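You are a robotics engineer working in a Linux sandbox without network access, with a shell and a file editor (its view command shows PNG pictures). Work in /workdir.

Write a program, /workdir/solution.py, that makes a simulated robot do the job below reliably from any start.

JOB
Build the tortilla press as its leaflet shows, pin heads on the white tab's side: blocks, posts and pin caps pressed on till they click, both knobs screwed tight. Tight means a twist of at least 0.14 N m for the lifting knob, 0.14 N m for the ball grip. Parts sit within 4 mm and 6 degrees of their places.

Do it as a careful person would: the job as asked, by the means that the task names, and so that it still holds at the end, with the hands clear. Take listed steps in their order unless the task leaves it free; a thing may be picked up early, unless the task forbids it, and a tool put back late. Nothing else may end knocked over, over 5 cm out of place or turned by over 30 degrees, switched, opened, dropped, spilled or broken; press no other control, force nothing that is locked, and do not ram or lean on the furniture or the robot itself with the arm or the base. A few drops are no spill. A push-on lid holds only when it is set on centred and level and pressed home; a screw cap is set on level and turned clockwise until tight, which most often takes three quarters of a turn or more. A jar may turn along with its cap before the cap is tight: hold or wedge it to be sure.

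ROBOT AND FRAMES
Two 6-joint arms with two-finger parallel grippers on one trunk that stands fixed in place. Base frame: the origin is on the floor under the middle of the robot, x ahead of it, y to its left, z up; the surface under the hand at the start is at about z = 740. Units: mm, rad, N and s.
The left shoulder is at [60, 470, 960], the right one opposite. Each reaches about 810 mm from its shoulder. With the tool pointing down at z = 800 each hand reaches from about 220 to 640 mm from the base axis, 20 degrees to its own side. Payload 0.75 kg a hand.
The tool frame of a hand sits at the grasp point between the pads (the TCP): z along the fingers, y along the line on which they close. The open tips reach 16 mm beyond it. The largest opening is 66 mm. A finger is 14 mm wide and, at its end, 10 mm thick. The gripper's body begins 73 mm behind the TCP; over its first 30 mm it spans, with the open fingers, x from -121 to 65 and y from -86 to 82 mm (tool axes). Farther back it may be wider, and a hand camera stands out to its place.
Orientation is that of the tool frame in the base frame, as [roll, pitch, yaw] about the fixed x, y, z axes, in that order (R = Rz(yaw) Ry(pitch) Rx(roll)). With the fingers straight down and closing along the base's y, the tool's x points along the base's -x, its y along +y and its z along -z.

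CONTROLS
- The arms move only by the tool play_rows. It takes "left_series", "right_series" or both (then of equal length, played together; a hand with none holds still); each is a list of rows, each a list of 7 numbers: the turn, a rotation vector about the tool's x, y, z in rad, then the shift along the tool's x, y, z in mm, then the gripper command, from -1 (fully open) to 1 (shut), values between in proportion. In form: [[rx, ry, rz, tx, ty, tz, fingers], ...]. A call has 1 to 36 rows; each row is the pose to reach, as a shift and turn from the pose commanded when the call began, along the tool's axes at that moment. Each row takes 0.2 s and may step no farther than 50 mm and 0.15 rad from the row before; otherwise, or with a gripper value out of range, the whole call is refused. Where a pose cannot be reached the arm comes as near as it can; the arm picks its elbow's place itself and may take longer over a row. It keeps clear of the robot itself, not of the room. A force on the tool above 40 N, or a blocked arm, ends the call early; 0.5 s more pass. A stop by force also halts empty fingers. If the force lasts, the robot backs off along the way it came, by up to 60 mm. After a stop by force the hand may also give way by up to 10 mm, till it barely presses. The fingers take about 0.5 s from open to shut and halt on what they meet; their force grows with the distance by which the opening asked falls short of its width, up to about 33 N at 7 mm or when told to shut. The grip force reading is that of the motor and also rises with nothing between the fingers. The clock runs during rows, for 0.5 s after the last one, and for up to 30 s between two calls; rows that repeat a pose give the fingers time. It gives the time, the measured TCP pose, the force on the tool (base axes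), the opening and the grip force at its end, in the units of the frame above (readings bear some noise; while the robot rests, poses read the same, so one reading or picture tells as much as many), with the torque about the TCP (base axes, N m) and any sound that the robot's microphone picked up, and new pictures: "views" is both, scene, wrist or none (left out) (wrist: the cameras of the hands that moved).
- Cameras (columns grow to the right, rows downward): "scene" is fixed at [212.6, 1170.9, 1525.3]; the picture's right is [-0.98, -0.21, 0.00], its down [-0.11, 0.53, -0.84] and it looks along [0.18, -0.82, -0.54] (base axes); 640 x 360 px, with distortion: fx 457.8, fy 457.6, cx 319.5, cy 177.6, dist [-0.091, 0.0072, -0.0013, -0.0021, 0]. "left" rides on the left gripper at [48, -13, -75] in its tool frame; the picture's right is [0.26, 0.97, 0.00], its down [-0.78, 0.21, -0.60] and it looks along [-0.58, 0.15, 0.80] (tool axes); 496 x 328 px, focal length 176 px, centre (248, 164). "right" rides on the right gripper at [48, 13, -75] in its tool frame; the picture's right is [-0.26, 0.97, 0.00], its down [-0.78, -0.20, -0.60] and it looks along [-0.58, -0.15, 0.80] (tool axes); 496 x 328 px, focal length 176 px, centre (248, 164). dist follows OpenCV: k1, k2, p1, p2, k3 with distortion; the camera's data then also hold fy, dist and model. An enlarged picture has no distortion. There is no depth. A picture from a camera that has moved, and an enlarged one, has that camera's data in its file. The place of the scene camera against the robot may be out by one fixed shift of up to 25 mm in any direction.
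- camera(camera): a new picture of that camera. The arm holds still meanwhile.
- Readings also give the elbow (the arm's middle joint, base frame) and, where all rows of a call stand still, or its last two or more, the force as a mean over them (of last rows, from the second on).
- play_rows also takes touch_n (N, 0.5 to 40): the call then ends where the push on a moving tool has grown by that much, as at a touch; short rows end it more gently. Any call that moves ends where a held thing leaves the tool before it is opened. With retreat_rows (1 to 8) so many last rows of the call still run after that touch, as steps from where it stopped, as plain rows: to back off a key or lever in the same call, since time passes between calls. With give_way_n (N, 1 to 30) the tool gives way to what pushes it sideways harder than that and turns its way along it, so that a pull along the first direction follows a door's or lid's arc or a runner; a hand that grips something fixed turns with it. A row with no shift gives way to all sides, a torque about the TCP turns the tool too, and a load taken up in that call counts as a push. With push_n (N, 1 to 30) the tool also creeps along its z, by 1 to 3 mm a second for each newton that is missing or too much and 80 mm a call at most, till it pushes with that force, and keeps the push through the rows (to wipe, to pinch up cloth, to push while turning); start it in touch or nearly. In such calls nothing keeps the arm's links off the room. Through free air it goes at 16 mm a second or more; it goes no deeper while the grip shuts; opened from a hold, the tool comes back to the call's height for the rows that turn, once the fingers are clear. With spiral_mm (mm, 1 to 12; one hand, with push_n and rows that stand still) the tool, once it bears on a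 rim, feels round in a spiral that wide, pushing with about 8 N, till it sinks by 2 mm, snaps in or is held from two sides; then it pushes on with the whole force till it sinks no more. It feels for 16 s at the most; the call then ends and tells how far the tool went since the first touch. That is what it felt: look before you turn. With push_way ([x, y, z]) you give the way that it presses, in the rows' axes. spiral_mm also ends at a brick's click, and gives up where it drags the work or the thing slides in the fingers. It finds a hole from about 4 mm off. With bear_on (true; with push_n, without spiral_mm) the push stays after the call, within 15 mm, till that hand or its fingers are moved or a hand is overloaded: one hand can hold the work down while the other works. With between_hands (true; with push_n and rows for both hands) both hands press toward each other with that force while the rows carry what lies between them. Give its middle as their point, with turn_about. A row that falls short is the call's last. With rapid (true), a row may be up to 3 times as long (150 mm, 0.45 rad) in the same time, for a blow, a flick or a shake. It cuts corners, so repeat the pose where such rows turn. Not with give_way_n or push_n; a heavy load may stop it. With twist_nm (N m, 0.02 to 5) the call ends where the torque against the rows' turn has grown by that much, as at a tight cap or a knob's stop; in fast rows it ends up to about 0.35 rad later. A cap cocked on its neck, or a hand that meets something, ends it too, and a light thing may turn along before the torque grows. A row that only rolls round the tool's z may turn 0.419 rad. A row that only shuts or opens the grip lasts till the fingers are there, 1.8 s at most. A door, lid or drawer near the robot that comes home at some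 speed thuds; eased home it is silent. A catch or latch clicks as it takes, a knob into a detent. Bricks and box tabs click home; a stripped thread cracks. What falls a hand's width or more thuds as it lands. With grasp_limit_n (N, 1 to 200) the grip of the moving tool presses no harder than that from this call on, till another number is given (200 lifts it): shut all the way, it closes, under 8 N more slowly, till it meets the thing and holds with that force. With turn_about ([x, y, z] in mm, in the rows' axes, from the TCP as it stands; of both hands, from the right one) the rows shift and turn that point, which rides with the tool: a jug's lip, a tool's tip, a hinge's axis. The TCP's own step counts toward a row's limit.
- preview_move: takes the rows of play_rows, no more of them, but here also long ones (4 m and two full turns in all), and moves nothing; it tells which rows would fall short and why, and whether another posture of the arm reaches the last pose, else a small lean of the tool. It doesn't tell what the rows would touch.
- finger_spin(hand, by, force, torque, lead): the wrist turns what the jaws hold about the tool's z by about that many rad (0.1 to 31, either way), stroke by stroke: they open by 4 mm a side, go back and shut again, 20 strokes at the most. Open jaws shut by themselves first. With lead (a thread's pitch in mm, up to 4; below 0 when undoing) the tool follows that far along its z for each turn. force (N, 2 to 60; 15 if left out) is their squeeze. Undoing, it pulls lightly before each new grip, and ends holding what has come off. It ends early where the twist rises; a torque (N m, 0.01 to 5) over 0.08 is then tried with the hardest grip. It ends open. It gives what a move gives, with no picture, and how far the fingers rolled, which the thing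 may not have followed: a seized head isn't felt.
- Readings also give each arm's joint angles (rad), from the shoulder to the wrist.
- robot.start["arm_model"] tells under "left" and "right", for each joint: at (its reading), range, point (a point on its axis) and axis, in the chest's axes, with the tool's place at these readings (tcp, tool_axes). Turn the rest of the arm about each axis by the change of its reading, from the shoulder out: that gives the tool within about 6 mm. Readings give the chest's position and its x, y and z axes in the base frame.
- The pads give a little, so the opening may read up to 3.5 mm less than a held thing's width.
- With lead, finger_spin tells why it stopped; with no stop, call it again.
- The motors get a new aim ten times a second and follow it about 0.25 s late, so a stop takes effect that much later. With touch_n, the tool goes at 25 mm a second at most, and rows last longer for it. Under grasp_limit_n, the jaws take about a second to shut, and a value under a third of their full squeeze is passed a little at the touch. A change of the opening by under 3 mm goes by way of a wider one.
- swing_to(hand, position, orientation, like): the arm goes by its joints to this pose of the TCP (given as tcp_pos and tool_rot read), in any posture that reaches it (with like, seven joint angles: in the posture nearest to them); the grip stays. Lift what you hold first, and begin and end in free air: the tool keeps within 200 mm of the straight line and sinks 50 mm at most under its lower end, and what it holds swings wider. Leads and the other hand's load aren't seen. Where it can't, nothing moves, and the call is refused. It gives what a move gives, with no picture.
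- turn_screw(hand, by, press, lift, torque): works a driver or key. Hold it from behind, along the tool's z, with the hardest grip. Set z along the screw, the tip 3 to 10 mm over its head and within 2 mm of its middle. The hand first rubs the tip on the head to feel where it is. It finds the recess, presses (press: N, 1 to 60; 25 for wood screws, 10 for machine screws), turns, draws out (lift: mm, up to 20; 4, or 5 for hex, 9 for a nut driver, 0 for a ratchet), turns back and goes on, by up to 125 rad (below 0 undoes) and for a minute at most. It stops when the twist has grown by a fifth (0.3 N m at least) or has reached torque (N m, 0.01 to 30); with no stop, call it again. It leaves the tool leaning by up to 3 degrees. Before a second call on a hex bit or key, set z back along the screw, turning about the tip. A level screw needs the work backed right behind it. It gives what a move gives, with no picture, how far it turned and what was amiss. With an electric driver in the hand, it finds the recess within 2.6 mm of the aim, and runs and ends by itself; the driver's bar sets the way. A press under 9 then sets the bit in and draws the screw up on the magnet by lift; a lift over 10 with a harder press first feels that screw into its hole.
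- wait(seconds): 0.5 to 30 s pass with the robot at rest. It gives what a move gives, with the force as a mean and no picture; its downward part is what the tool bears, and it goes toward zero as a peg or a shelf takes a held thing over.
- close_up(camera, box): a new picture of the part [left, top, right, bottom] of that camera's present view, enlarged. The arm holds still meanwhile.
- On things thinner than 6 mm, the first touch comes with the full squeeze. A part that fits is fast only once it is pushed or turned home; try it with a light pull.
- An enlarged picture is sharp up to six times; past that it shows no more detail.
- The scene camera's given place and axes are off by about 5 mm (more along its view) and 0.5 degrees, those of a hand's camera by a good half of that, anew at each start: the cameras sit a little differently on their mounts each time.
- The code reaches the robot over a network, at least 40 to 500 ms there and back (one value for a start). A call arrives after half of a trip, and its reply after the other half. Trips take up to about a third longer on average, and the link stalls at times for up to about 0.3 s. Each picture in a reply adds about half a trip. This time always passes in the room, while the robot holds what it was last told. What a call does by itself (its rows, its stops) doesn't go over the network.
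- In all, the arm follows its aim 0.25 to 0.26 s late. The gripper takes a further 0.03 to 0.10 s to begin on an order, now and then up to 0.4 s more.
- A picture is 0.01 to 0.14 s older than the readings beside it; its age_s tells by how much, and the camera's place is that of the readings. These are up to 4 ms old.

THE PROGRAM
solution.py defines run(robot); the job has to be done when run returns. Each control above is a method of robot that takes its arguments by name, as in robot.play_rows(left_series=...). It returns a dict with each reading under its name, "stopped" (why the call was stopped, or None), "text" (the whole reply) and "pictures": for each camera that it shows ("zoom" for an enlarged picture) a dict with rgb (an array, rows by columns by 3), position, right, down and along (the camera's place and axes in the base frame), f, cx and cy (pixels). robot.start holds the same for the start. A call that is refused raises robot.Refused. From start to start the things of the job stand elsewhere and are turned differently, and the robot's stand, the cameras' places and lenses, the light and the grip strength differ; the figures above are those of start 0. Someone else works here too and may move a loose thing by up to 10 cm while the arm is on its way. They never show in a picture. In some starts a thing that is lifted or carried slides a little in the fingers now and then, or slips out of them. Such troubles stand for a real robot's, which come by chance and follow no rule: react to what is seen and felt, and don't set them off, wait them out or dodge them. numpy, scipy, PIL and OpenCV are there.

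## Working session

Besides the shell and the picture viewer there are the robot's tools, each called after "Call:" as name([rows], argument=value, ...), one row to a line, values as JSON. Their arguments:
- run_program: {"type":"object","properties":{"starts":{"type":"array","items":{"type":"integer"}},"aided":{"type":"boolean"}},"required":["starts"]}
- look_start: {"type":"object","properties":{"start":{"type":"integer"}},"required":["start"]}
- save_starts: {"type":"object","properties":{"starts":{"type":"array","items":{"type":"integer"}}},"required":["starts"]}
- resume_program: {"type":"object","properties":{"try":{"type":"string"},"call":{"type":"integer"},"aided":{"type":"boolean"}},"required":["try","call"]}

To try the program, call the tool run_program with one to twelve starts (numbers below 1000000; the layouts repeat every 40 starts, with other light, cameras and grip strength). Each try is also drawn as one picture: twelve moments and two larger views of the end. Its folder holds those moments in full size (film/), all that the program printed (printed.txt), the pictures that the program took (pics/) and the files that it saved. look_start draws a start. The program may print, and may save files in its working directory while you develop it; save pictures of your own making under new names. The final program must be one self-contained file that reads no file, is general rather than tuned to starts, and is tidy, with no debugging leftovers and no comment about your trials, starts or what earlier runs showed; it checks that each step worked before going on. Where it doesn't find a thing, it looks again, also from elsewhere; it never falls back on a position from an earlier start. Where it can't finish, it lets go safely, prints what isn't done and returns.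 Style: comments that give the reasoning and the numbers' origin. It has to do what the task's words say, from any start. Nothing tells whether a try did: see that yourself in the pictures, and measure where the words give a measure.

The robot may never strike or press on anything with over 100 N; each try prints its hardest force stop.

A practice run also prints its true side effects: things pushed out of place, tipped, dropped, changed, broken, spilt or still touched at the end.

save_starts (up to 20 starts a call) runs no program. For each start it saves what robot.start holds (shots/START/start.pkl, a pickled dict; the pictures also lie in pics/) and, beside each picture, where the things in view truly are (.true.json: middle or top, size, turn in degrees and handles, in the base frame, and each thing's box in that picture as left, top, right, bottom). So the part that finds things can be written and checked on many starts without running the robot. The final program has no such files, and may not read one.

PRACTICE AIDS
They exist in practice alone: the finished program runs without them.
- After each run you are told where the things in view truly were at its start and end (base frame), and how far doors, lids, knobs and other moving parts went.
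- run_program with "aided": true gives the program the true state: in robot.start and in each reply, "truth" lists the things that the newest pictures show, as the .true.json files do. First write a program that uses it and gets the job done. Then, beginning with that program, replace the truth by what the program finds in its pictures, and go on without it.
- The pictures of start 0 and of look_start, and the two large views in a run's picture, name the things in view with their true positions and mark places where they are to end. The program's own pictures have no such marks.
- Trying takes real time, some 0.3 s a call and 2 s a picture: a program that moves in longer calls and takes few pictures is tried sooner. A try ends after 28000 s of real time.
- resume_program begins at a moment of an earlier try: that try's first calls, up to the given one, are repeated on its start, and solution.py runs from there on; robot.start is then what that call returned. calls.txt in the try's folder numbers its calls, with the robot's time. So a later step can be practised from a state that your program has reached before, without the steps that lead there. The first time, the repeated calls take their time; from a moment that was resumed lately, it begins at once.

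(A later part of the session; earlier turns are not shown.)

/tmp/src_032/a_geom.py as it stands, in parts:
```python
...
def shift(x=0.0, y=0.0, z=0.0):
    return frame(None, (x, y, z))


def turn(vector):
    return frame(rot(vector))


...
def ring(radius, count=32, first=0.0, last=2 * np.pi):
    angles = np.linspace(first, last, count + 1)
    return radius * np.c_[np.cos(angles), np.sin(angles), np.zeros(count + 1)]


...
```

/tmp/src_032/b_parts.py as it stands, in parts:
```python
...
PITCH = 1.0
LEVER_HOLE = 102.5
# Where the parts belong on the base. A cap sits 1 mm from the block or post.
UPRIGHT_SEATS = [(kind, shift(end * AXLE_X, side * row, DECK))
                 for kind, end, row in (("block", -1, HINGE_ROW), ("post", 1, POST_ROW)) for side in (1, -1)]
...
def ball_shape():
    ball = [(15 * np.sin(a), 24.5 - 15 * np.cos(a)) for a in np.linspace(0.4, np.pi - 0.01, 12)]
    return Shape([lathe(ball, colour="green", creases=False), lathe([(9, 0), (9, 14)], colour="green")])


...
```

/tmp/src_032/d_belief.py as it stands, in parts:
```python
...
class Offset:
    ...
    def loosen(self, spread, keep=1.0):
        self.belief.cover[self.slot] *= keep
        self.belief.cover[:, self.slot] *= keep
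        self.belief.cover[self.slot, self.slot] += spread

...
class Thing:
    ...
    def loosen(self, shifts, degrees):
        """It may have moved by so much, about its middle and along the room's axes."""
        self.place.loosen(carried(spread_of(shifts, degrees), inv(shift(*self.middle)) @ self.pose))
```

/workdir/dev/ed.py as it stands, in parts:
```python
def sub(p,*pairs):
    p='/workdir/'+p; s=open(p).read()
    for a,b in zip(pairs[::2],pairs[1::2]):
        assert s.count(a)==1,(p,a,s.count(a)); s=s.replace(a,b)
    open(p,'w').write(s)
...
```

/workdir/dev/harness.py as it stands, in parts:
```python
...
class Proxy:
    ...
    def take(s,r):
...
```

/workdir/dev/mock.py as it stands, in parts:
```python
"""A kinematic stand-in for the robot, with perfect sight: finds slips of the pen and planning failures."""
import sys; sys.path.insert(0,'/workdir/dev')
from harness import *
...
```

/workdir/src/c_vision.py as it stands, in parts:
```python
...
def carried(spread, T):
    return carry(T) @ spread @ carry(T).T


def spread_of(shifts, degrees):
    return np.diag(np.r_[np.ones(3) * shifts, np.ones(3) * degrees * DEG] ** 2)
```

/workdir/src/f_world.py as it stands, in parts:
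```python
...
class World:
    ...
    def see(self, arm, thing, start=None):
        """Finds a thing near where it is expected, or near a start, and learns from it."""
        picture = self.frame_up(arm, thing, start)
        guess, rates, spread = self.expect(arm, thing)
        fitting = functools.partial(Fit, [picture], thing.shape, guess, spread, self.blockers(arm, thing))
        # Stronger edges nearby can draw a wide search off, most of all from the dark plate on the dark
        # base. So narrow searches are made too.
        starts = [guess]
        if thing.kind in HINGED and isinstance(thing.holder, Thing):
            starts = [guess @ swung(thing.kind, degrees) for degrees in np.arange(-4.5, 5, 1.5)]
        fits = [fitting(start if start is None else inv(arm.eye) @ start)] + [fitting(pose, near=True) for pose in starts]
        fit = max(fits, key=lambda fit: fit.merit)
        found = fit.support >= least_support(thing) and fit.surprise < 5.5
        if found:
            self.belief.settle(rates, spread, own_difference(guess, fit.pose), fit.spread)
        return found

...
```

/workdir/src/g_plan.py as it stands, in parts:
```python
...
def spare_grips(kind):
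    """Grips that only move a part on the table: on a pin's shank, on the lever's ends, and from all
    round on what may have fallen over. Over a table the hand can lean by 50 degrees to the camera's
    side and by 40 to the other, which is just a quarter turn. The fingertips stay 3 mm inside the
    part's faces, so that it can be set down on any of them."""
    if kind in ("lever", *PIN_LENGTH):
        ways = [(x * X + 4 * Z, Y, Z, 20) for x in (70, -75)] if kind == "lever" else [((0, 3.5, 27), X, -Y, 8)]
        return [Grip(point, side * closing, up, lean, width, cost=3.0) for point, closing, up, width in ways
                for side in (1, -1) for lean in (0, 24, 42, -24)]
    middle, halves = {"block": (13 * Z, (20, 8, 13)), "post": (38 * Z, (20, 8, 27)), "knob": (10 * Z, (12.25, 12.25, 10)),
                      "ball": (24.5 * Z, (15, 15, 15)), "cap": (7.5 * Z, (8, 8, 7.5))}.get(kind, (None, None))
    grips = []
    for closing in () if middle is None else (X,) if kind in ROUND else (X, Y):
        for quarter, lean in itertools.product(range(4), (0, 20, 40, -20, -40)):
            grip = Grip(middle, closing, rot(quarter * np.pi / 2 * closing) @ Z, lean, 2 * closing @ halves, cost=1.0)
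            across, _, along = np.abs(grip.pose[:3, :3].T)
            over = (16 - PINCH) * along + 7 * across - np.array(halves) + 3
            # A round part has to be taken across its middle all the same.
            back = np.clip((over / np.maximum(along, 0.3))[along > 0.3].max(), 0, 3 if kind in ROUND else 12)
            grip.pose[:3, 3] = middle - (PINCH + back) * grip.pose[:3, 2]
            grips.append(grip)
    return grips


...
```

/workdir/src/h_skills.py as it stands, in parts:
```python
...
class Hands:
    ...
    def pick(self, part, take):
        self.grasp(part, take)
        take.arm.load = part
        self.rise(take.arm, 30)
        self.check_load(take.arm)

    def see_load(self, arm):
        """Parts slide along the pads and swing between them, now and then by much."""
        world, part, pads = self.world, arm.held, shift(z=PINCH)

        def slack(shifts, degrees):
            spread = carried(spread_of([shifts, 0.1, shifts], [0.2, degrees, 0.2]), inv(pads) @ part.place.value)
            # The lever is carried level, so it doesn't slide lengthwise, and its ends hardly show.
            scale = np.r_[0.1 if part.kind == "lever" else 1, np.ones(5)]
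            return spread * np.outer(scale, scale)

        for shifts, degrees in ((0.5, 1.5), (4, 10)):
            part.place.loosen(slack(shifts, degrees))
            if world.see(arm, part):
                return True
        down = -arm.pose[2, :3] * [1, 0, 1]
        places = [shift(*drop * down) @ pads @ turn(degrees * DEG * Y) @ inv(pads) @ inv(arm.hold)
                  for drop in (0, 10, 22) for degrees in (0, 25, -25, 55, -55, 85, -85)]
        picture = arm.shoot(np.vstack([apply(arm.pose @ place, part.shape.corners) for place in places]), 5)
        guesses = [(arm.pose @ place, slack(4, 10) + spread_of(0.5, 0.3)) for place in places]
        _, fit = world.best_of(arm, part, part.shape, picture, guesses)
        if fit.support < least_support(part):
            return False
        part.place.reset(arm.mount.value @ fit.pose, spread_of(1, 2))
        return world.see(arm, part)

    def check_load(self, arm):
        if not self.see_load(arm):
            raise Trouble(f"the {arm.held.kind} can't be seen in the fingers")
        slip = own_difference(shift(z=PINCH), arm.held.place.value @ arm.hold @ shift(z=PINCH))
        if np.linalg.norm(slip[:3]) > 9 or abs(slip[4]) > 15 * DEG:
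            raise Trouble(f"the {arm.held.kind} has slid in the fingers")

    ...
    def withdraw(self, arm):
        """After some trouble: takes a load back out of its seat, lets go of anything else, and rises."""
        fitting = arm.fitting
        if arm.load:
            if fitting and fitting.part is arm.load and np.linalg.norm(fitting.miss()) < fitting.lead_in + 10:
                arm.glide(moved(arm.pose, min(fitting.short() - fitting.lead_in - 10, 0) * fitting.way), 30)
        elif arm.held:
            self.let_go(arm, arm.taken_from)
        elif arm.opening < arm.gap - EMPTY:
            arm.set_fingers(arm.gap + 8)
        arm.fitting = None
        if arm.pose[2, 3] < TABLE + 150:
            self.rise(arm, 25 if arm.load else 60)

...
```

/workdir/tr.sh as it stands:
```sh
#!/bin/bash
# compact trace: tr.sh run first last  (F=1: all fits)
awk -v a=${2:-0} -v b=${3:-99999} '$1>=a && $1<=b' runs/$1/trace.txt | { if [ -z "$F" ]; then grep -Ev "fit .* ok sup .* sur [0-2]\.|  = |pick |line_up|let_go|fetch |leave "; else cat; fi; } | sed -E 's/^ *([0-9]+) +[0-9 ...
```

View /tmp/m.png

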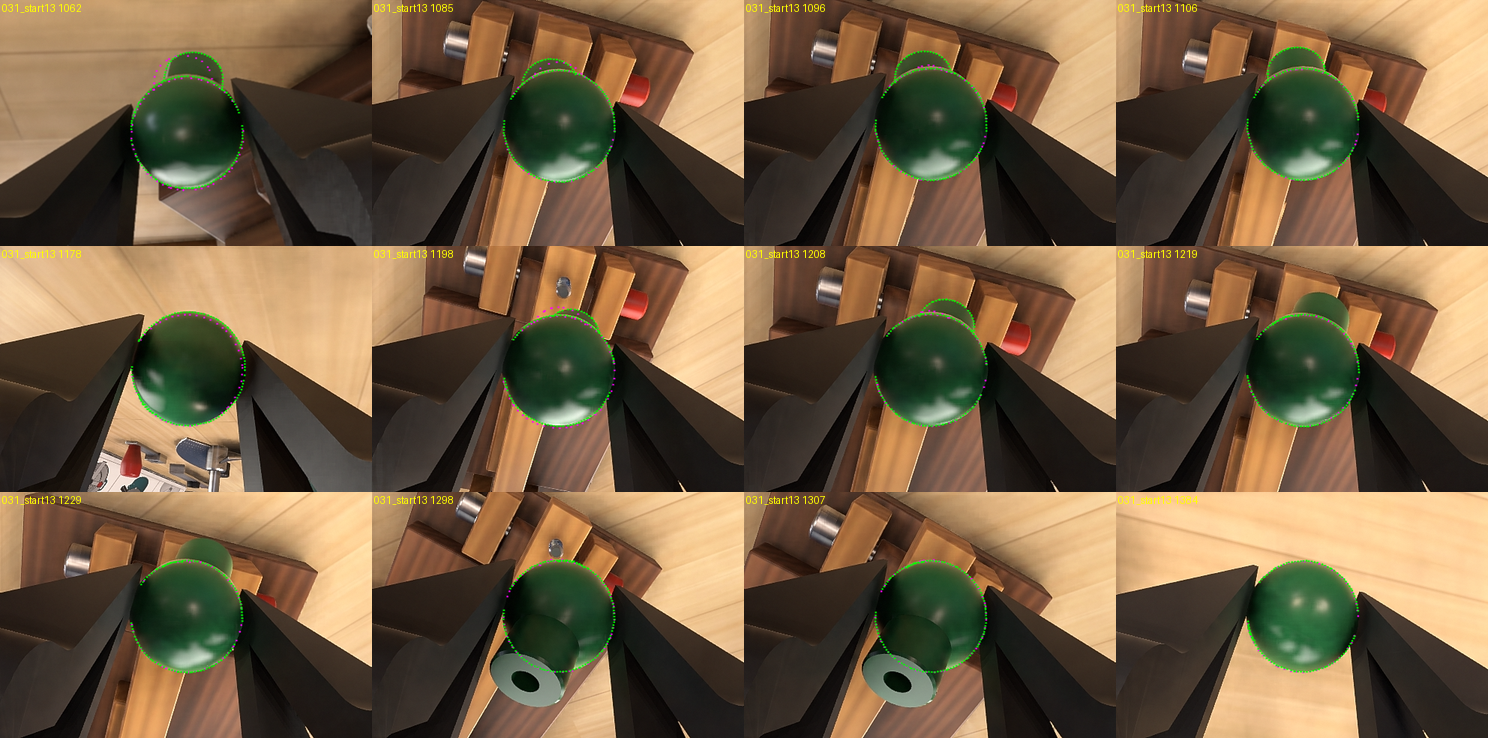

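```bash
cd /workdir; cat > /tmp/e5.py <<'E'
import sys; sys.path.insert(0,'/workdir/dev')
from ed import *
sub('src/b_parts.py','''LEVER_HOLE = 102.5
''','''LEVER_HOLE = 102.5
BALL = 24.5                          # the height of the ball's middle above the foot of its neck
''','24.5 - 15 * np.cos(a)','BALL - 15 * np.cos(a)')
sub('src/g_plan.py','"ball": (24.5 * Z,','"ball": (BALL * Z,')
sub('src/f_world.py','''        fits = [fitting(start if''','''        elif thing.kind == "ball" and thing is arm.load and arm.fitting:
            # Only its neck shows how it has rolled between the pads.
            starts += [guess @ shift(z=BALL) @ turn(tilt) @ shift(z=-BALL) for tilt in (*ring(9 * DEG, 6), *ring(18 * DEG, 9))]
        fits = [fitting(start if''')
sub('src/h_skills.py','''        take.arm.load = part
''','''        take.arm.load, take.arm.fitting = part, None
''','''        for shifts, degrees in ((0.5, 1.5), (4, 10)):
''','''        if part.kind == "ball" and arm.fitting:
            part.place.loosen(carried(spread_of(0, [6, 6, 0]), shift(z=-BALL)))
        for shifts, degrees in ((0.5, 1.5), (4, 10)):
''','abs(slip[4]) > 15 * DEG','np.linalg.norm(slip[3:5]) > 15 * DEG','if fitting and fitting.part is arm.load and np','if fitting and np')
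E
python3 /tmp/e5.py; python3 dev/mock.py 9; rm -rf /tmp/src_033; cp -r src /tmp/src_033
```

```text
corner [ 254. -251.] base [427. 119.]
The tortilla press is built.
9 495 1069 cpu 54
```

Call:
run_program(starts=[4,7,13,17,19,8,1,12], aided=true)

```text
start 4: the program ran to its end; ended at 1575 s after 1169 calls; force stops 0; side effects: none; picture: runs/033_start4/film.png
truly, at the start (base frame, mm): press base middle [428.0, 129.0, 756.0], turned 93.0 degrees; pressing disc middle [561.0, 402.0, 751.0], turned 178.0 degrees; top plate middle [363.0, 374.0, 759.0], turned -80.0 degrees; press lever middle [573.0, 167.0, 756.0], turned -89.0 degrees; long pin middle [501.0, -53.0, 758.0], turned 84.0 degrees; short pin middle [487.0, -85.0, 758.0], turned 84.0 degrees; hinge block middle [371.0, -109.0, 753.0], turned -17.0 degrees; hinge block middle [300.0, -56.0, 753.0], turned -57.0 degrees; lever post middle [619.0, -29.0, 773.0], turned -113.0 degrees; lever post middle [601.0, -198.0, 773.0], turned 90.0 degrees; pin cap middle [490.0, -119.0, 757.0], turned 84.0 degrees; pin cap middle [486.0, -153.0, 757.0], turned 84.0 degrees; lifting knob middle [292.0, 2.0, 750.0], turned 50.0 degrees; ball grip middle [361.0, -193.0, 759.0], turned 118.0 degrees; pin rest middle [492.0, -102.0, 748.0], turned -96.0 degrees
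truly, at the end (base frame, mm): press base middle [429.0, 128.0, 756.0], turned 94.0 degrees; pressing disc middle [561.0, 402.0, 751.0], turned 178.0 degrees; top plate middle [363.0, 374.0, 759.0], turned -80.0 degrees; press lever middle [573.0, 167.0, 756.0], turned -89.0 degrees; long pin middle [501.0, -53.0, 758.0], turned 84.0 degrees; short pin middle [487.0, -85.0, 758.0], turned 84.0 degrees; hinge block middle [405.0, 34.0, 775.0], turned -86.0 degrees; hinge block middle [370.0, -39.0, 753.0], turned 162.0 degrees; lever post middle [619.0, -29.0, 773.0], turned -113.0 degrees; pin cap middle [490.0, -119.0, 757.0], turned 84.0 degrees; pin cap middle [486.0, -153.0, 757.0], turned 84.0 degrees; lifting knob middle [292.0, 2.0, 750.0], turned 50.0 degrees; ball grip middle [361.0, -193.0, 759.0], turned 118.0 degrees; sieve disc middle [350.0, 585.0, 751.0], turned 90.0 degrees; mill paddle middle [485.0, 580.0, 786.0], turned 120.0 degrees; thumb nut middle [505.0, 670.0, 749.0], turned 90.0 degrees
press block 1 on: the block is not where it was
press block 2 on: the block doesn't go in
press block 2 on: the block doesn't go in
press block 2 on: the block doesn't go in
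press block 2 on: the block doesn't go in
press block 2 on: the block doesn't go in
press block 2 on: the block doesn't go in
press block 2 on: the block doesn't go in
press block 2 on: the block doesn't go in
Not done: press block 2 on; press post 1 on; press post 2 on; lay the disc in; lay the plate on; push the long pin in; screw the lifting knob tight; lay the lever between the posts; push the short pin in; press cap 1 on; press cap 2 on; screw the ball grip tight; make sure of the blocks and posts; set plate and lever straight
calls 1169 clock 1574.6 real 2482 cpu 114

start 7: the program ran to its end; ended at 1626 s after 932 calls; force stops 0; side effects: none; picture: runs/033_start7/film.png
truly, at the start (base frame, mm): press base middle [418.0, 113.0, 756.0], turned -92.0 degrees; pressing disc middle [673.0, 372.0, 751.0], turned 87.0 degrees; top plate middle [410.0, 391.0, 759.0], turned -89.0 degrees; press lever middle [556.0, 181.0, 756.0], turned -90.0 degrees; long pin middle [529.0, -60.0, 758.0], turned 90.0 degrees; short pin middle [518.0, -94.0, 758.0], turned 90.0 degrees; hinge block middle [348.0, -51.0, 753.0], turned -12.0 degrees; hinge block middle [289.0, -20.0, 753.0], turned -88.0 degrees; lever post middle [616.0, -126.0, 773.0], turned 54.0 degrees; lever post middle [396.0, -166.0, 773.0], turned 73.0 degrees; pin cap middle [525.0, -127.0, 757.0], turned 90.0 degrees; pin cap middle [525.0, -161.0, 757.0], turned 90.0 degrees; lifting knob middle [361.0, -113.0, 750.0], turned 84.0 degrees; ball grip middle [492.0, -212.0, 759.0], turned 75.0 degrees; pin rest middle [525.0, -110.0, 748.0], turned -90.0 degrees
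truly, at the end (base frame, mm): press base middle [408.0, 112.0, 756.0], turned -43.0 degrees; pressing disc middle [399.0, 101.0, 770.0], turned -44.0 degrees; top plate middle [397.0, 122.0, 783.0], turned -43.0 degrees; press lever middle [400.0, 119.0, 818.0], turned -42.0 degrees; long pin middle [340.0, 173.0, 772.0], turned 138.0 degrees; short pin middle [475.0, 49.0, 811.0], turned 136.0 degrees; hinge block middle [361.0, 197.0, 775.0], turned 138.0 degrees; hinge block middle [320.0, 153.0, 775.0], turned 137.0 degrees; lever post middle [463.0, 36.0, 795.0], turned 137.0 degrees; lever post middle [489.0, 64.0, 795.0], turned -43.0 degrees; pin cap middle [500.0, 75.0, 811.0], turned 136.0 degrees; pin cap middle [372.0, 209.0, 772.0], turned 138.0 degrees; lifting knob middle [402.0, 46.0, 792.0], turned -133.0 degrees; ball grip middle [328.0, 185.0, 842.0], turned 162.0 degrees; sieve disc middle [350.0, 585.0, 751.0], turned 90.0 degrees; mill paddle middle [485.0, 580.0, 786.0], turned 120.0 degrees
The tortilla press is built.
calls 932 clock 1626.0 real 2093 cpu 127

start 13: the program ran to its end; ended at 341 s after 223 calls; force stops 0; side effects: none; picture: runs/033_start13/film.png
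truly, at the start (base frame, mm): press base middle [379.0, 157.0, 756.0], turned -101.0 degrees; pressing disc middle [587.0, 465.0, 751.0], turned 99.0 degrees; top plate middle [365.0, 422.0, 759.0], turned -86.0 degrees; press lever middle [616.0, 63.0, 756.0], turned -94.0 degrees; long pin middle [529.0, -10.0, 758.0], turned 90.0 degrees; short pin middle [518.0, -44.0, 758.0], turned 90.0 degrees; hinge block middle [411.0, -91.0, 753.0], turned 113.0 degrees; hinge block middle [550.0, 106.0, 753.0], turned 84.0 degrees; lever post middle [514.0, 157.0, 773.0], turned -171.0 degrees; lever post middle [312.0, -109.0, 773.0], turned 165.0 degrees; pin cap middle [525.0, -77.0, 757.0], turned 90.0 degrees; pin cap middle [525.0, -111.0, 757.0], turned 90.0 degrees; lifting knob middle [335.0, -166.0, 750.0], turned 28.0 degrees; ball grip middle [537.0, -161.0, 759.0], turned 92.0 degrees; pin rest middle [525.0, -60.0, 748.0], turned -90.0 degrees
truly, at the end (base frame, mm): press base middle [379.0, 157.0, 756.0], turned -101.0 degrees; pressing disc middle [587.0, 465.0, 751.0], turned 99.0 degrees; top plate middle [365.0, 422.0, 759.0], turned -86.0 degrees; press lever middle [616.0, 63.0, 756.0], turned -94.0 degrees; long pin middle [529.0, -10.0, 758.0], turned 90.0 degrees; short pin middle [518.0, -44.0, 758.0], turned 90.0 degrees; hinge block middle [335.0, 8.0, 753.0], turned 1.0 degrees; hinge block middle [426.0, 242.0, 775.0], turned -101.0 degrees; lever post middle [514.0, 157.0, 773.0], turned -171.0 degrees; lever post middle [312.0, -109.0, 773.0], turned 165.0 degrees; pin cap middle [525.0, -77.0, 757.0], turned 90.0 degrees; pin cap middle [525.0, -111.0, 757.0], turned 90.0 degrees; lifting knob middle [335.0, -166.0, 750.0],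 turned 28.0 degrees; ball grip middle [537.0, -161.0, 759.0], turned 92.0 degrees; sieve disc middle [350.0, 635.0, 751.0], turned 90.0 degrees; mill paddle middle [485.0, 630.0, 786.0], turned 120.0 degrees
press block 1 on: the block is not where it was
press block 1 on: the block is not where it was
press block 2 on: the block is not where it was
press block 2 on: the block is not where it was
press block 2 on: the block is not where it was
press block 2 on: the block is not where it was
press block 2 on: the block is not where it was
press block 2 on: the block is not where it was
press block 2 on: the block is not where it was
press block 2 on: the block is not where it was
Not done: press block 2 on; press post 1 on; press post 2 on; lay the disc in; lay the plate on; push the long pin in; screw the lifting knob tight; lay the lever between the posts; push the short pin in; press cap 1 on; press cap 2 on; screw the ball grip tight; make sure of the blocks and posts; set plate and lever straight
calls 223 clock 341.1 real 433 cpu 51

start 17: the program ran to its end; ended at 1435 s after 932 calls; force stops 0; side effects: none; picture: runs/033_start17/film.png
truly, at the start (base frame, mm): press base middle [372.0, 122.0, 756.0], turned -91.0 degrees; pressing disc middle [590.0, 350.0, 751.0], turned -10.0 degrees; top plate middle [359.0, 391.0, 759.0], turned -80.0 degrees; press lever middle [577.0, 121.0, 756.0], turned -86.0 degrees; long pin middle [544.0, -56.0, 758.0], turned 75.0 degrees; short pin middle [525.0, -86.0, 758.0], turned 75.0 degrees; hinge block middle [338.0, -70.0, 753.0], turned 26.0 degrees; hinge block middle [508.0, 19.0, 753.0], turned 114.0 degrees; lever post middle [406.0, -83.0, 773.0], turned 33.0 degrees; lever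 post middle [377.0, -151.0, 773.0], turned 171.0 degrees; pin cap middle [523.0, -120.0, 757.0], turned 75.0 degrees; pin cap middle [514.0, -153.0, 757.0], turned 75.0 degrees; lifting knob middle [542.0, -216.0, 750.0], turned 82.0 degrees; ball grip middle [321.0, -204.0, 759.0], turned 152.0 degrees; pin rest middle [527.0, -104.0, 748.0], turned -105.0 degrees; tortilla press leaflet middle [765.0, 26.0, 873.0], turned -90.0 degrees
truly, at the end (base frame, mm): press base middle [431.0, 176.0, 756.0], turned -32.0 degrees; pressing disc middle [423.0, 162.0, 770.0], turned -32.0 degrees; top plate middle [419.0, 185.0, 783.0], turned -32.0 degrees; press lever middle [423.0, 183.0, 818.0], turned -33.0 degrees; long pin middle [353.0, 224.0, 772.0], turned 148.0 degrees; short pin middle [508.0, 126.0, 811.0], turned 148.0 degrees; hinge block middle [337.0, 200.0, 775.0], turned -32.0 degrees; hinge block middle [369.0, 251.0, 775.0], turned -32.0 degrees; lever post middle [519.0, 144.0, 795.0], turned 150.0 degrees; lever post middle [499.0, 111.0, 795.0], turned -30.0 degrees; pin cap middle [527.0, 157.0, 811.0], turned 148.0 degrees; pin cap middle [379.0, 264.0, 772.0], turned 148.0 degrees; lifting knob middle [438.0, 111.0, 792.0], turned 159.0 degrees; ball grip middle [341.0, 236.0, 842.0], turned 63.0 degrees; sieve disc middle [350.0, 585.0, 751.0], turned 90.0 degrees; mill paddle middle [485.0, 580.0, 786.0], turned 120.0 degrees
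The tortilla press is built.
calls 932 clock 1435.0 real 1977 cpu 150

start 19: the program ran to its end; ended at 1554 s after 1016 calls; force stops 0; side effects: none; picture: runs/033_start19/film.png
truly, at the start (base frame, mm): press base middle [435.0, 104.0, 756.0], turned -95.0 degrees; pressing disc middle [568.0, 406.0, 751.0], turned 2.0 degrees; top plate middle [383.0, 374.0, 759.0], turned -93.0 degrees; press lever middle [582.0, 130.0, 756.0], turned -90.0 degrees; long pin middle [529.0, -60.0, 758.0], turned 90.0 degrees; short pin middle [518.0, -94.0, 758.0], turned 90.0 degrees; hinge block middle [625.0, -128.0, 753.0], turned -59.0 degrees; hinge block middle [298.0, -57.0, 753.0], turned 97.0 degrees; lever post middle [565.0, -216.0, 773.0], turned -88.0 degrees; lever post middle [419.0, -116.0, 773.0], turned -157.0 degrees; pin cap middle [525.0, -127.0, 757.0], turned 90.0 degrees; pin cap middle [525.0, -161.0, 757.0], turned 90.0 degrees; lifting knob middle [305.0, 69.0, 750.0], turned 75.0 degrees; ball grip middle [319.0, -134.0, 759.0], turned 24.0 degrees; pin rest middle [525.0, -110.0, 748.0], turned -90.0 degrees
truly, at the end (base frame, mm): press base middle [415.0, 103.0, 756.0], turned -45.0 degrees; pressing disc middle [403.0, 90.0, 770.0], turned -45.0 degrees; top plate middle [404.0, 113.0, 783.0], turned -45.0 degrees; press lever middle [407.0, 111.0, 818.0], turned -44.0 degrees; long pin middle [349.0, 167.0, 772.0], turned 136.0 degrees; short pin middle [479.0, 38.0, 811.0], turned 135.0 degrees; hinge block middle [328.0, 147.0, 775.0], turned -44.0 degrees; hinge block middle [371.0, 189.0, 775.0], turned -45.0 degrees; lever post middle [467.0, 25.0, 795.0], turned -45.0 degrees; lever post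 middle [494.0, 52.0, 795.0], turned -45.0 degrees; pin cap middle [383.0, 201.0, 772.0], turned 136.0 degrees; lifting knob middle [406.0, 37.0, 792.0], turned -180.0 degrees; ball grip middle [337.0, 179.0, 842.0], turned 0.0 degrees; sieve disc middle [350.0, 585.0, 751.0], turned 90.0 degrees; mill paddle middle [485.0, 580.0, 786.0], turned 120.0 degrees; thumb nut middle [505.0, 670.0, 749.0], turned 90.0 degrees
The tortilla press is built.
calls 1016 clock 1553.8 real 2113 cpu 136

start 8: the program ran to its end; ended at 1034 s after 867 calls; force stops 0; side effects: none; picture: runs/033_start8/film.png
truly, at the start (base frame, mm): press base middle [357.0, 122.0, 756.0], turned 90.0 degrees; pressing disc middle [536.0, 365.0, 751.0], turned 7.0 degrees; top plate middle [355.0, 385.0, 759.0], turned -84.0 degrees; press lever middle [571.0, 105.0, 756.0], turned -96.0 degrees; long pin middle [549.0, -49.0, 758.0], turned 96.0 degrees; short pin middle [542.0, -84.0, 758.0], turned 96.0 degrees; hinge block middle [319.0, -148.0, 753.0], turned 45.0 degrees; hinge block middle [427.0, -186.0, 753.0], turned -180.0 degrees; lever post middle [482.0, 51.0, 773.0], turned -104.0 degrees; lever post middle [434.0, -97.0, 773.0], turned -90.0 degrees; pin cap middle [552.0, -116.0, 757.0], turned 96.0 degrees; pin cap middle [556.0, -150.0, 757.0], turned 96.0 degrees; lifting knob middle [380.0, -80.0, 750.0], turned 34.0 degrees; ball grip middle [649.0, -183.0, 759.0], turned 100.0 degrees; pin rest middle [551.0, -99.0, 748.0], turned -84.0 degrees; tortilla press leaflet middle [781.0, 82.0, 873.0], turned -90.0 degrees
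truly, at the end (base frame, mm): 
press block 2 on: the block is not where it was
press block 2 on: something is in the hand's way
press block 2 on: the block is not where it was
press block 2 on: the block doesn't go in
press block 2 on: the block doesn't go in
press block 2 on: the block doesn't go in
press block 2 on: the block doesn't go in
press block 2 on: the block doesn't go in
Not done: press block 2 on; press post 1 on; press post 2 on; lay the disc in; lay the plate on; push the long pin in; screw the lifting knob tight; lay the lever between the posts; push the short pin in; press cap 1 on; press cap 2 on; screw the ball grip tight; make sure of the blocks and posts; set plate and lever straight
calls 867 clock 1033.6 real 1572 cpu 96

start 1: the program ran to its end; ended at 1488 s after 982 calls; force stops 0; side effects: none; picture: runs/033_start1/film.png
truly, at the start (base frame, mm): press base middle [401.0, 105.0, 756.0], turned -91.0 degrees; pressing disc middle [520.0, 375.0, 751.0], turned -91.0 degrees; top plate middle [347.0, 388.0, 759.0], turned -86.0 degrees; press lever middle [541.0, 111.0, 756.0], turned -104.0 degrees; long pin middle [529.0, -60.0, 758.0], turned 90.0 degrees; short pin middle [518.0, -94.0, 758.0], turned 90.0 degrees; hinge block middle [669.0, -144.0, 753.0], turned -136.0 degrees; hinge block middle [383.0, -176.0, 753.0], turned -19.0 degrees; lever post middle [411.0, -67.0, 773.0], turned 36.0 degrees; lever post middle [320.0, -92.0, 773.0], turned 16.0 degrees; pin cap middle [525.0, -127.0, 757.0], turned 90.0 degrees; pin cap middle [525.0, -161.0, 757.0], turned 90.0 degrees; lifting knob middle [387.0, -126.0, 750.0], turned 28.0 degrees; ball grip middle [532.0, -211.0, 759.0], turned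 -7.0 degrees; pin rest middle [525.0, -110.0, 748.0], turned -90.0 degrees; tortilla press leaflet middle [776.0, 173.0, 873.0], turned -87.0 degrees
truly, at the end (base frame, mm): press base middle [400.0, 105.0, 756.0], turned -50.0 degrees; pressing disc middle [388.0, 95.0, 770.0], turned -51.0 degrees; top plate middle [390.0, 116.0, 783.0], turned -50.0 degrees; press lever middle [394.0, 113.0, 818.0], turned -51.0 degrees; long pin middle [341.0, 174.0, 772.0], turned 130.0 degrees; short pin middle [458.0, 33.0, 811.0], turned 130.0 degrees; hinge block middle [318.0, 156.0, 775.0], turned 130.0 degrees; hinge block middle [364.0, 195.0, 775.0], turned -50.0 degrees; lever post middle [473.0, 46.0, 795.0], turned 130.0 degrees; lever post middle [444.0, 22.0, 795.0], turned 130.0 degrees; pin cap middle [486.0, 56.0, 811.0], turned 130.0 degrees; pin cap middle [377.0, 204.0, 772.0], turned 130.0 degrees; lifting knob middle [386.0, 40.0, 792.0], turned -76.0 degrees; ball grip middle [333.0, 189.0, 842.0], turned -109.0 degrees; sieve disc middle [350.0, 585.0, 751.0], turned 90.0 degrees; mill paddle middle [485.0, 580.0, 786.0], turned 120.0 degrees
The tortilla press is built.
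calls 982 clock 1487.8 real 2003 cpu 140

start 12: the program ran to its end; ended at 1916 s after 975 calls; force stops 0; side effects: none; picture: runs/033_start12/film.png
truly, at the start (base frame, mm): press base middle [352.0, 48.0, 756.0], turned -92.0 degrees; pressing disc middle [499.0, 290.0, 751.0], turned -90.0 degrees; top plate middle [328.0, 335.0, 759.0], turned -88.0 degrees; press lever middle [494.0, 92.0, 756.0], turned -74.0 degrees; long pin middle [438.0, -115.0, 758.0], turned 97.0 degrees; short pin middle [431.0, -150.0, 758.0], turned 97.0 degrees; hinge block middle [570.0, -84.0, 753.0], turned 95.0 degrees; hinge block middle [337.0, -212.0, 753.0], turned -145.0 degrees; lever post middle [343.0, -129.0, 773.0], turned -99.0 degrees; lever post middle [273.0, -190.0, 773.0], turned -82.0 degrees; pin cap middle [442.0, -182.0, 757.0], turned 97.0 degrees; pin cap middle [446.0, -216.0, 757.0], turned 97.0 degrees; lifting knob middle [556.0, -236.0, 750.0], turned -11.0 degrees; ball grip middle [662.0, -153.0, 759.0], turned 102.0 degrees; pin rest middle [440.0, -165.0, 748.0], turned -83.0 degrees; tortilla press leaflet middle [719.0, 113.0, 873.0], turned -88.0 degrees
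truly, at the end (base frame, mm): press base middle [407.0, 107.0, 756.0], turned -52.0 degrees; pressing disc middle [395.0, 96.0, 770.0], turned -52.0 degrees; top plate middle [397.0, 118.0, 783.0], turned -52.0 degrees; press lever middle [400.0, 117.0, 818.0], turned -52.0 degrees; long pin middle [350.0, 178.0, 772.0], turned 129.0 degrees; short pin middle [463.0, 35.0, 811.0], turned 128.0 degrees; hinge block middle [374.0, 198.0, 775.0], turned -52.0 degrees; hinge block middle [327.0, 161.0, 775.0], turned -52.0 degrees; lever post middle [479.0, 47.0, 795.0], turned 128.0 degrees; lever post middle [449.0, 23.0, 795.0], turned -52.0 degrees; pin cap middle [491.0, 58.0, 811.0], turned 128.0 degrees; pin cap middle [387.0, 208.0, 772.0], turned 129.0 degrees; lifting knob middle [391.0, 42.0, 792.0], turned -41.0 degrees; ball grip middle [341.0, 194.0, 842.0], turned -131.0 degrees; sieve disc middle [300.0, 535.0, 751.0], turned 90.0 degrees; mill paddle middle [435.0, 530.0, 786.0], turned 120.0 degrees
lay the plate on: the plate is not where it was
The tortilla press is built.
calls 975 clock 1916.3 real 2428 cpu 135
```

```bash
cd /workdir; grep 'TROUBLE\|####\|FOUND\|error' runs/033_start13/trace.txt | cut -c1-170 | head -60; a=$(grep "TROUBLE" runs/033_start13/trace.txt | sed -n 3p | awk '{print $1}'); F=1 W=170 ./tr.sh 033_start13 $((a-8)) $((a+14))
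```

```text
   0    0.0 #### step survey
  10    4.1 FOUND base [374.  151.  757.7] [374.  151.1 742. ]z[-0. -0.  1.] yaw -101.5
  16    4.1 FOUND plate [360.5 414.5 759.3] [361.8 397.8 740. ]z[-0. -0.  1.] yaw -86.0
  19    4.1 FOUND block [ 402.8 -100.3  753.1] [ 402.8 -100.4  740.1]z[-0.  0.  1.] yaw 112.7
  30   18.4 FOUND post [ 329.1 -121.9  772.6] [ 329.2 -122.   740.1]z[-0.  0.  1.] yaw 162.6
  33   18.4 FOUND block [ 428.9 -107.4  753. ] [ 428.9 -107.4  740. ]z[-0. -0.  1.] yaw 111.1
  35   18.4 FOUND knob [ 350.  -179.8  750. ] [ 350.  -179.8  740. ]z[-0. -0.  1.] yaw -1.7
  46   30.1  FOUND rest [543.  -79.  748.7] [543. -79. 740.]z[-0.  0.  1.] yaw -92.3
  48   30.1  FOUND lever [639.4  38.2 755.5] [639.4  38.5 739.7]z[-0.   -0.01  1.  ] yaw -94.4
  50   30.1  FOUND post [539.5 136.8 772.6] [539.6 136.6 740.1]z[-0.    0.01  1.  ] yaw 7.9
  52   30.1  FOUND ball [ 554.  -184.1  759.8] [ 553.9 -184.1  740.1]z[ 0. -0.  1.] yaw -0.7
  59   41.4  FOUND disc [582.8 454.4 750.2] [567.6 452.5 740. ]z[-0. -0.  1.] yaw 97.0
  59   41.4   error base [-12.6  -7.2  -0.2] -1.6
  59   41.4   error plate [-4.7 -7.6 -0.1] -1.2
  59   41.4   error block [-18.8 -10.4   0.1] -1.6
  59   41.4   error post [ 17.1 -13.3   0. ] -2.2
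  59   41.4   error block [ 18.4 -16.3   0. ] -1.6
  59   41.4   error knob [ 15.7 -14.3   0.1] -29.6
  59   41.4   error rest [ 18.7 -20.8  -0. ] -1.7
  59   41.4   error lever [ 22.8 -24.1  -0.3] -0.5
  59   41.4   error post [ 25.3 -20.2   0.1] -1.0
  59   41.4   error ball [ 16.9 -23.    0.1] 87.3
  59   41.4   error disc [ -3.5 -10.   -0. ] -2.0
  59   41.4 #### step upright 0
  63   50.3 #### TROUBLE Trouble('the block is not where it was') spot:65 < come_down:79 < straddle:91 < grasp:96 < pick:111 < fetch:164 < bring:206 < upright:215
  84   68.8   FOUND block [573.7  84.9 753. ] [573.7  84.9 740. ]z[-0.  0.  1.] yaw 82.0
  87   76.8 #### step upright 0
  90   81.0 #### TROUBLE Trouble('the block is not where it was') spot:65 < come_down:79 < straddle:91 < grasp:96 < pick:111 < fetch:164 < bring:206 < upright:215
 106   97.7   FOUND block [535.5  95.6 752.9] [535.5  95.6 739.9]z[-0.  0.  1.] yaw 82.5
 108  103.5 #### step upright 0
 130  137.7 #### step upright 1
 133  140.9 #### TROUBLE Trouble('the block is not where it was') spot:65 < come_down:79 < straddle:91 < grasp:96 < pick:111 < fetch:164 < bring:206 < upright:215
 140  158.1 #### step upright 1
 143  162.0 #### TROUBLE Trouble('the block is not where it was') spot:65 < come_down:79 < straddle:91 < grasp:96 < pick:111 < fetch:164 < bring:206 < upright:215
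 150  179.0 #### step upright 1
 171  217.1 #### TROUBLE Trouble('the block is not where it was') spot:65 < come_down:79 < straddle:91 < grasp:96 < pick:111 < fetch:164 < bring:206 < upright:215
 178  234.9 #### step upright 1
 181  239.1 #### TROUBLE Trouble('the block is not where it was') spot:65 < come_down:79 < straddle:91 < grasp:96 < pick:111 < fetch:164 < bring:206 < upright:215
 188  257.0 #### step upright 1
 191  260.0 #### TROUBLE Trouble('the block is not where it was') spot:65 < come_down:79 < straddle:91 < grasp:96 < pick:111 < fetch:164 < bring:206 < upright:215
 198  277.8 #### step upright 1
 201  280.8 #### TROUBLE Trouble('the block is not where it was') spot:65 < come_down:79 < straddle:91 < grasp:96 < pick:111 < fetch:164 < bring:206 < upright:215
 208  298.9 #### step upright 1
 211  305.7 #### TROUBLE Trouble('the block is not where it was') spot:65 < come_down:79 < straddle:91 < grasp:96 < pick:111 < fetch:164 < bring:206 < upright:215
 218  325.7 #### step upright 1
 221  332.2 #### TROUBLE Trouble('the block is not where it was') spot:65 < come_down:79 < straddle:91 < grasp:96 < pick:111 < fetch:164 < bring:206 < upright:215
125 glide left [413.4 228.5 788.5] left [-0.3 0.1 0.2] F [0.7 -0.8 2.9] miss [0 0.2 4.3] turn [-0.2 0.1 0.1]
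126 fit base ok sup 0.92 sur 0.4 det 0.76 n 269 d [-0.3 0.1 0.3] [0.1 0 0]
127 fit block ok sup 0.82 sur 0.2 det 0.00 n 137 d [-0 0 0] [0.1 -0 0]
128 > play_rows {} heard: snap
128 glide left [413.6 228.5 779.5] left [-0.7 -0 -4.8] F [-2.4 1.3 14.6] miss [-0.2 0.8 0.3] turn [0.1 -0 0.2]
129 fingers left 23.8 gap 24.0
130 glide left [413.5 228.8 829] left [-0.7 0.5 -0.8] F [1 -1.1 -6.1] 
130 #### step upright 1
130 plan block16 1.1 left width 16 0.5/34 > 0.3/34 [355.6 244.7 762.4] cpu 0.2
130 grasp block16 Hold
130 travel left [427.8 -102.6 820.2]
132 fit block FAIL sup 0.10 sur 2.7 det 0.00 n 161 d [2.7 -2.8 -2.9] [-0.1 -0.3 -0.1]
133 fit block FAIL sup 0.13 sur 3.2 det 0.00 n 176 d [4 -12 -0.7] [-0.4 -0.1 3]
133 !! Trouble('the block is not where it was') 
133 #### TROUBLE Trouble('the block is not where it was') spot:65 < come_down:79 < straddle:91 < grasp:96 < pick:111 < fetch:164 < bring:206 < upright:215
133 recover 
133 withdraw left
134 glide left [427.3 -103.4 884.3] left [1.6 1.3 -0.7] F [1.2 -1.7 -5.7] 
134 withdraw right
134 look_again block16
134 overlook [429.92 -107.79 753.01] 153.21 (left right) 0
134 travel left [330 440 1010]
135 travel right [445.8 -120 824]
136 = right
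137 fit block ok sup 0.87 sur 0.9 det 0.52 n 189 d [-0.1 1.3 1.2] [-0.4 -0 0]
137 search fallen=True
137 review 
137 overlook [365.41 148.58 794.92] 240 (left right)
137 travel right [330 -440 1010]
138 travel left [359.9 161.3 954.7]
139 = left
140 fit base ok sup 0.91 sur 0.4 det 0.82 n 344 d [0 0.1 0.1] [-0.1 -0.1 -0]
140 = left
140 reviewed base [365.5 148.7] -102.3
140 #### step upright 1
140 plan block16 1.1 left width 16 0.4/34 > 0.3/34 [355.9 244.9 762.3] cpu 0.2
140 grasp block16 Hold
140 travel left [426.6 -102.9 820.6]
142 fit block FAIL sup 0.08 sur 1.6 det 0.00 n 158 d [2.8 -2.4 -1.5] [-0 -0.1 0.1]
143 fit block FAIL sup 0.13 sur 3.5 det 0.00 n 173 d [4.9 -12.9 0.2] [-0.2 0.1 3]
143 !! Trouble('the block is not where it was') 
143 #### TROUBLE Trouble('the block is not where it was') spot:65 < come_down:79 < straddle:91 < grasp:96 < pick:111 < fetch:164 < bring:206 < upright:215
143 recover 
143 withdraw left
144 glide left [426.6 -103.3 883.7] left [-0 1.4 -2.7] F [0.1 -0.6 -5.2] 
144 withdraw right
144 look_again block16
144 overlook [428.78 -108.09 753.42] 153.21 (left right) 0
144 travel left [330 440 1010]
145 travel right [444.7 -120.3 824.4]
146 = right
147 fit block ok sup 0.87 sur 0.4 det 0.52 n 190 d [0.1 0.4 0.6] [-0.2 0.1 -0]
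147 search fallen=True
147 review 
147 overlook [365.68 148.69 794.93] 240 (left right)
147 travel right [330 -440 1010]
```

```bash
cd /workdir; F=1 W=150 ./tr.sh 033_start13 0 36 | grep -E "fit|travel"; echo; F=1 W=150 ./tr.sh 032_start13 19 36 | grep -E "fit|travel"; grep ' error ' runs/032_start13/trace.txt | head -12
```

```text
0 travel right [330 -440 1010]
1 travel left [363.9 142.2 987.1]
4 fit fingers ok sup 0.97 sur 0.9 det 0.96 n 249 d [-0.3 0.3 -0.2] [0.2 0.2 -0.1]
9 fit base best 0/2 sup 0.92 sur 3.9 det 0.83 n 267 d [-3.2 3.1 -3.6] [2.8 3.4 1.7]
10 fit base ok sup 0.93 sur 2.9 det 0.86 n 269 d [-0.8 0.8 -3.7] [3 3.6 0]
15 fit plate best 0/2 sup 0.84 sur 1.5 det 0.77 n 400 d [0.5 1.8 1.3] [0.6 0.4 0.2]
16 fit plate ok sup 0.83 sur 1.5 det 0.76 n 400 d [-0.3 0.2 1.3] [0.6 0.4 0]
17 fit post best 0/1 sup 0.29 sur 1.4 det 0.00 n 210 d [6.1 1.2 0.3] [-0.2 0 3.7]
18 fit block best 0/2 sup 0.88 sur 2.0 det 0.00 n 146 d [0.9 -0.4 3.1] [-0 0.5 -7.8]
19 fit block ok sup 0.86 sur 1.3 det 0.00 n 146 d [-0.3 0 2.9] [0 0.5 -0]
20 fit block best 0/2 sup 0.61 sur 2.0 det 0.00 n 94 d [0.8 1.7 3.4] [-0 -0.3 6.4]
20 travel left [330 440 1010]
21 travel right [332.2 -48.4 987]
24 fit fingers ok sup 0.90 sur 1.8 det 0.85 n 225 d [-1.8 0.2 4] [-0 0.2 -0.1]
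25 fit base ok sup 0.66 sur 3.0 det 0.37 n 268 d [-1.6 -32.6 -15.2] [0.5 -0.9 2.5]
29 fit post best 0/3 sup 0.80 sur 1.9 det 0.69 n 213 d [-0.3 -0.5 2.5] [0.4 0.4 -6.9]
30 fit post ok sup 0.80 sur 1.6 det 0.65 n 220 d [-0.2 0.1 3.3] [0.5 0.5 -0]
31 fit post best 0/2 sup 0.34 sur 1.9 det 0.40 n 169 d [4 0.1 0.5] [-0.4 -0.1 -7.3]
32 fit block best 0/3 sup 0.86 sur 1.8 det 0.57 n 153 d [-0.7 0.4 0.6] [-0.5 0.2 7.9]
33 fit block ok sup 0.86 sur 0.9 det 0.56 n 153 d [-0.1 -0.1 0.5] [-0.4 0.2 0.1]
34 fit knob best 0/1 sup 0.77 sur 0.6 det 0.59 n 141 d [-0.7 -0.7 1.1] [0.1 -0.2 -0.8]
35 fit knob ok sup 0.76 sur 0.6 det 0.56 n 141 d [0 0 1.1] [0.1 -0.1 -1]
36 travel right [324.1 -87.3 983.2]

19 fit block ok sup 0.86 sur 1.2 det 0.00 n 149 d [-0 -0 2.7] [0 0.5 -0.1]
20 fit block best 0/2 sup 0.62 sur 1.9 det 0.00 n 95 d [0.7 1.6 3.3] [-0 -0.2 6.4]
20 travel left [330 440 1010]
21 travel right [332.2 -48.4 987]
24 fit fingers ok sup 0.89 sur 1.8 det 0.86 n 225 d [-1.8 0.2 4] [-0 0.2 -0.1]
25 fit base ok sup 0.88 sur 2.1 det 0.71 n 299 d [-1.8 5.3 -12.3] [0.9 -1.5 2.4]
29 fit post best 1/3 sup 0.80 sur 2.9 det 0.67 n 213 d [0.3 0.5 -1.7] [-0.1 -0.1 -14.5]
30 fit post ok sup 0.80 sur 0.6 det 0.63 n 220 d [0 0 -1.3] [-0.1 -0.1 -0.1]
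31 fit block best 0/2 sup 0.49 sur 1.9 det 0.13 n 136 d [-1.2 -3.2 3.5] [0.2 -0.1 4.7]
32 fit block best 0/1 sup 0.28 sur 1.1 det 0.00 n 93 d [1.9 -2.8 1.1] [0.1 -0.2 -3.1]
33 fit knob best 0/1 sup 0.78 sur 0.5 det 0.60 n 141 d [0.2 -0.2 -0.5] [0.2 -0.1 -1.7]
34 fit knob ok sup 0.78 sur 0.5 det 0.58 n 141 d [0 0.1 -0.4] [0.2 -0.1 -1.4]
35 travel right [330 -440 1010]
36 travel left [495.8 160.5 919.2]
  73   69.5   error base [-5.  1.  0.] 1.5
  73   69.5   error plate [-10.3  -0.5   0. ] 2.0
  73   69.5   error block [ 3.1 -1.9  0.1] 1.5
  73   69.5   error post [ 2.4 -2.4  0. ] 1.2
  73   69.5   error knob [ 4.5 -1.9  0. ] -30.6
  73   69.5   error rest [ 1.4 -0.7 -0.1] 1.3
  73   69.5   error post [-3.9  0.2  0.1] 1.3
  73   69.5   error block [-3.7  2.3 -0.1] 1.3
  73   69.5   error lever [-1.8 -0.3 -0.4] 3.0
  73   69.5   error ball [ 6.4 -3.8  0.1] 85.6
  73   69.5   error disc [-11.6   2.6  -0.1] 1.2
```

```bash
cd /workdir; for s in 4 8; do grep ' error \|TROUBLE' runs/033_start$s/trace.txt | cut -c1-120| head -16;  F=1 W=150 ./tr.sh 033_start$s 0 40 | grep -E "fit (base|fingers)|travel"; done
```

```text
  61   51.6   error base [ 5.8 -5.9 -0.1] -0.3
  61   51.6   error plate [ 9.6 -4.7 -0.1] -0.7
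  61   51.6   error block [ 2.9 -5.3  0.1] -1.1
  61   51.6   error rest [ 3.4 -6.7  0. ] -1.3
  61   51.6   error block [ 3.8 -3.1  0. ] -0.7
  61   51.6   error ball [ 1.3 -4.8 -0.1] 61.8
  61   51.6   error knob [ 4.8 -2.8  0.1] -51.5
  61   51.6   error lever [ 9.9 -4.  -0.4] -1.3
  61   51.6   error post [ 2.2 -5.7  0.1] -1.6
  61   51.6   error post [ 6.  -5.   0.2] -0.3
  61   51.6   error disc [ 9.7 -5.8 -0.1] -1.1
  64   57.5 #### TROUBLE Trouble('the block is not where it was') spot:65 < come_down:79 < straddle:91 < grasp:96 < pick
 252  340.5 #### TROUBLE Trouble("the block doesn't go in") enter:276 < upright:219
 377  500.2 #### TROUBLE Trouble("the block doesn't go in") enter:276 < upright:219
 512  694.1 #### TROUBLE Trouble("the block doesn't go in") enter:276 < upright:219
 646  873.8 #### TROUBLE Trouble("the block doesn't go in") enter:276 < upright:219
0 travel right [330 -440 1010]
1 travel left [364.2 142.3 986.8]
4 fit fingers ok sup 0.79 sur 1.2 det 0.76 n 249 d [1.2 -0 -0.4] [-0.1 0.3 0.2]
9 fit base best 0/2 sup 0.92 sur 3.6 det 0.84 n 348 d [0 -3 -4.1] [0.2 -3.2 2]
10 fit base ok sup 0.92 sur 1.9 det 0.86 n 386 d [0.8 0.1 -4.1] [0.3 -3.4 0]
22 travel left [330 440 1010]
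23 travel right [346.7 -99.3 987.1]
26 fit fingers ok sup 0.83 sur 1.6 det 0.78 n 238 d [-0.5 -3 -0.1] [-0.1 -0 0.3]
27 fit base ok sup 0.92 sur 2.1 det 0.83 n 318 d [6.1 22 -4] [3.1 -1.3 2.3]
38 travel right [337.3 -129.2 987.2]
  56   39.2   error base [-8.  -6.3  0.1] -1.8
  56   39.2   error plate [-2.6 -7.1 -0.1] -1.7
  56   39.2   error post [-13.   -8.2   0. ] -0.7
  56   39.2   error block [-14.6  -7.9   0. ] -0.6
  56   39.2   error knob [-11.9  -7.5  -0. ] -34.7
  56   39.2   error post [ 16.1 -12.3   0. ] -3.6
  56   39.2   error block [13.3 -5.7 -0.1] -2.6
  56   39.2   error rest [ 13.9 -18.1  -0. ] -2.8
  56   39.2   error lever [ 24.2 -18.4  -0.2] -2.5
  56   39.2   error ball [ 11.4 -24.   -0. ] 78.9
  56   39.2   error disc [-1.4 -8.   0. ] -1.6
  84   73.7 #### TROUBLE Trouble('the block is not where it was') spot:65 < come_down:79 < straddle:91 < grasp:96 < pick
 116  122.7 #### TROUBLE Trouble("something is in the hand's way") close_in:265 < set_down:180 < fetch:167 < bring:206 <
 132  148.3 #### TROUBLE Trouble('the block is not where it was') spot:65 < come_down:79 < straddle:91 < grasp:96 < pick
 295  341.3 #### TROUBLE Trouble("the block doesn't go in") enter:276 < upright:219
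 440  525.2 #### TROUBLE Trouble("the block doesn't go in") enter:276 < upright:219
0 travel right [330 -440 1010]
1 travel left [363.9 142.1 986.8]
4 fit fingers ok sup 0.96 sur 2.8 det 0.96 n 210 d [-1.3 0.9 6] [-0.1 0.3 0.3]
9 fit base best 0/3 sup 0.92 sur 2.6 det 0.89 n 307 d [2.9 -1 -6.3] [-1.2 -2.7 0.7]
10 fit base ok sup 0.92 sur 1.8 det 0.90 n 314 d [0.8 -0.3 -6.3] [-1.2 -2.8 0]
22 travel left [330 440 1010]
23 travel right [335.4 -93.5 986.9]
26 fit fingers ok sup 0.92 sur 1.6 det 0.86 n 236 d [0.7 -1 2.1] [0.1 0.4 -0.2]
27 fit base ok sup 0.60 sur 2.4 det 0.38 n 263 d [6.7 17.5 -4.9] [0.6 0.9 -1.1]
35 travel right [325.1 -133.4 985]
39 travel right [502.9 -133.4 976.8]
```

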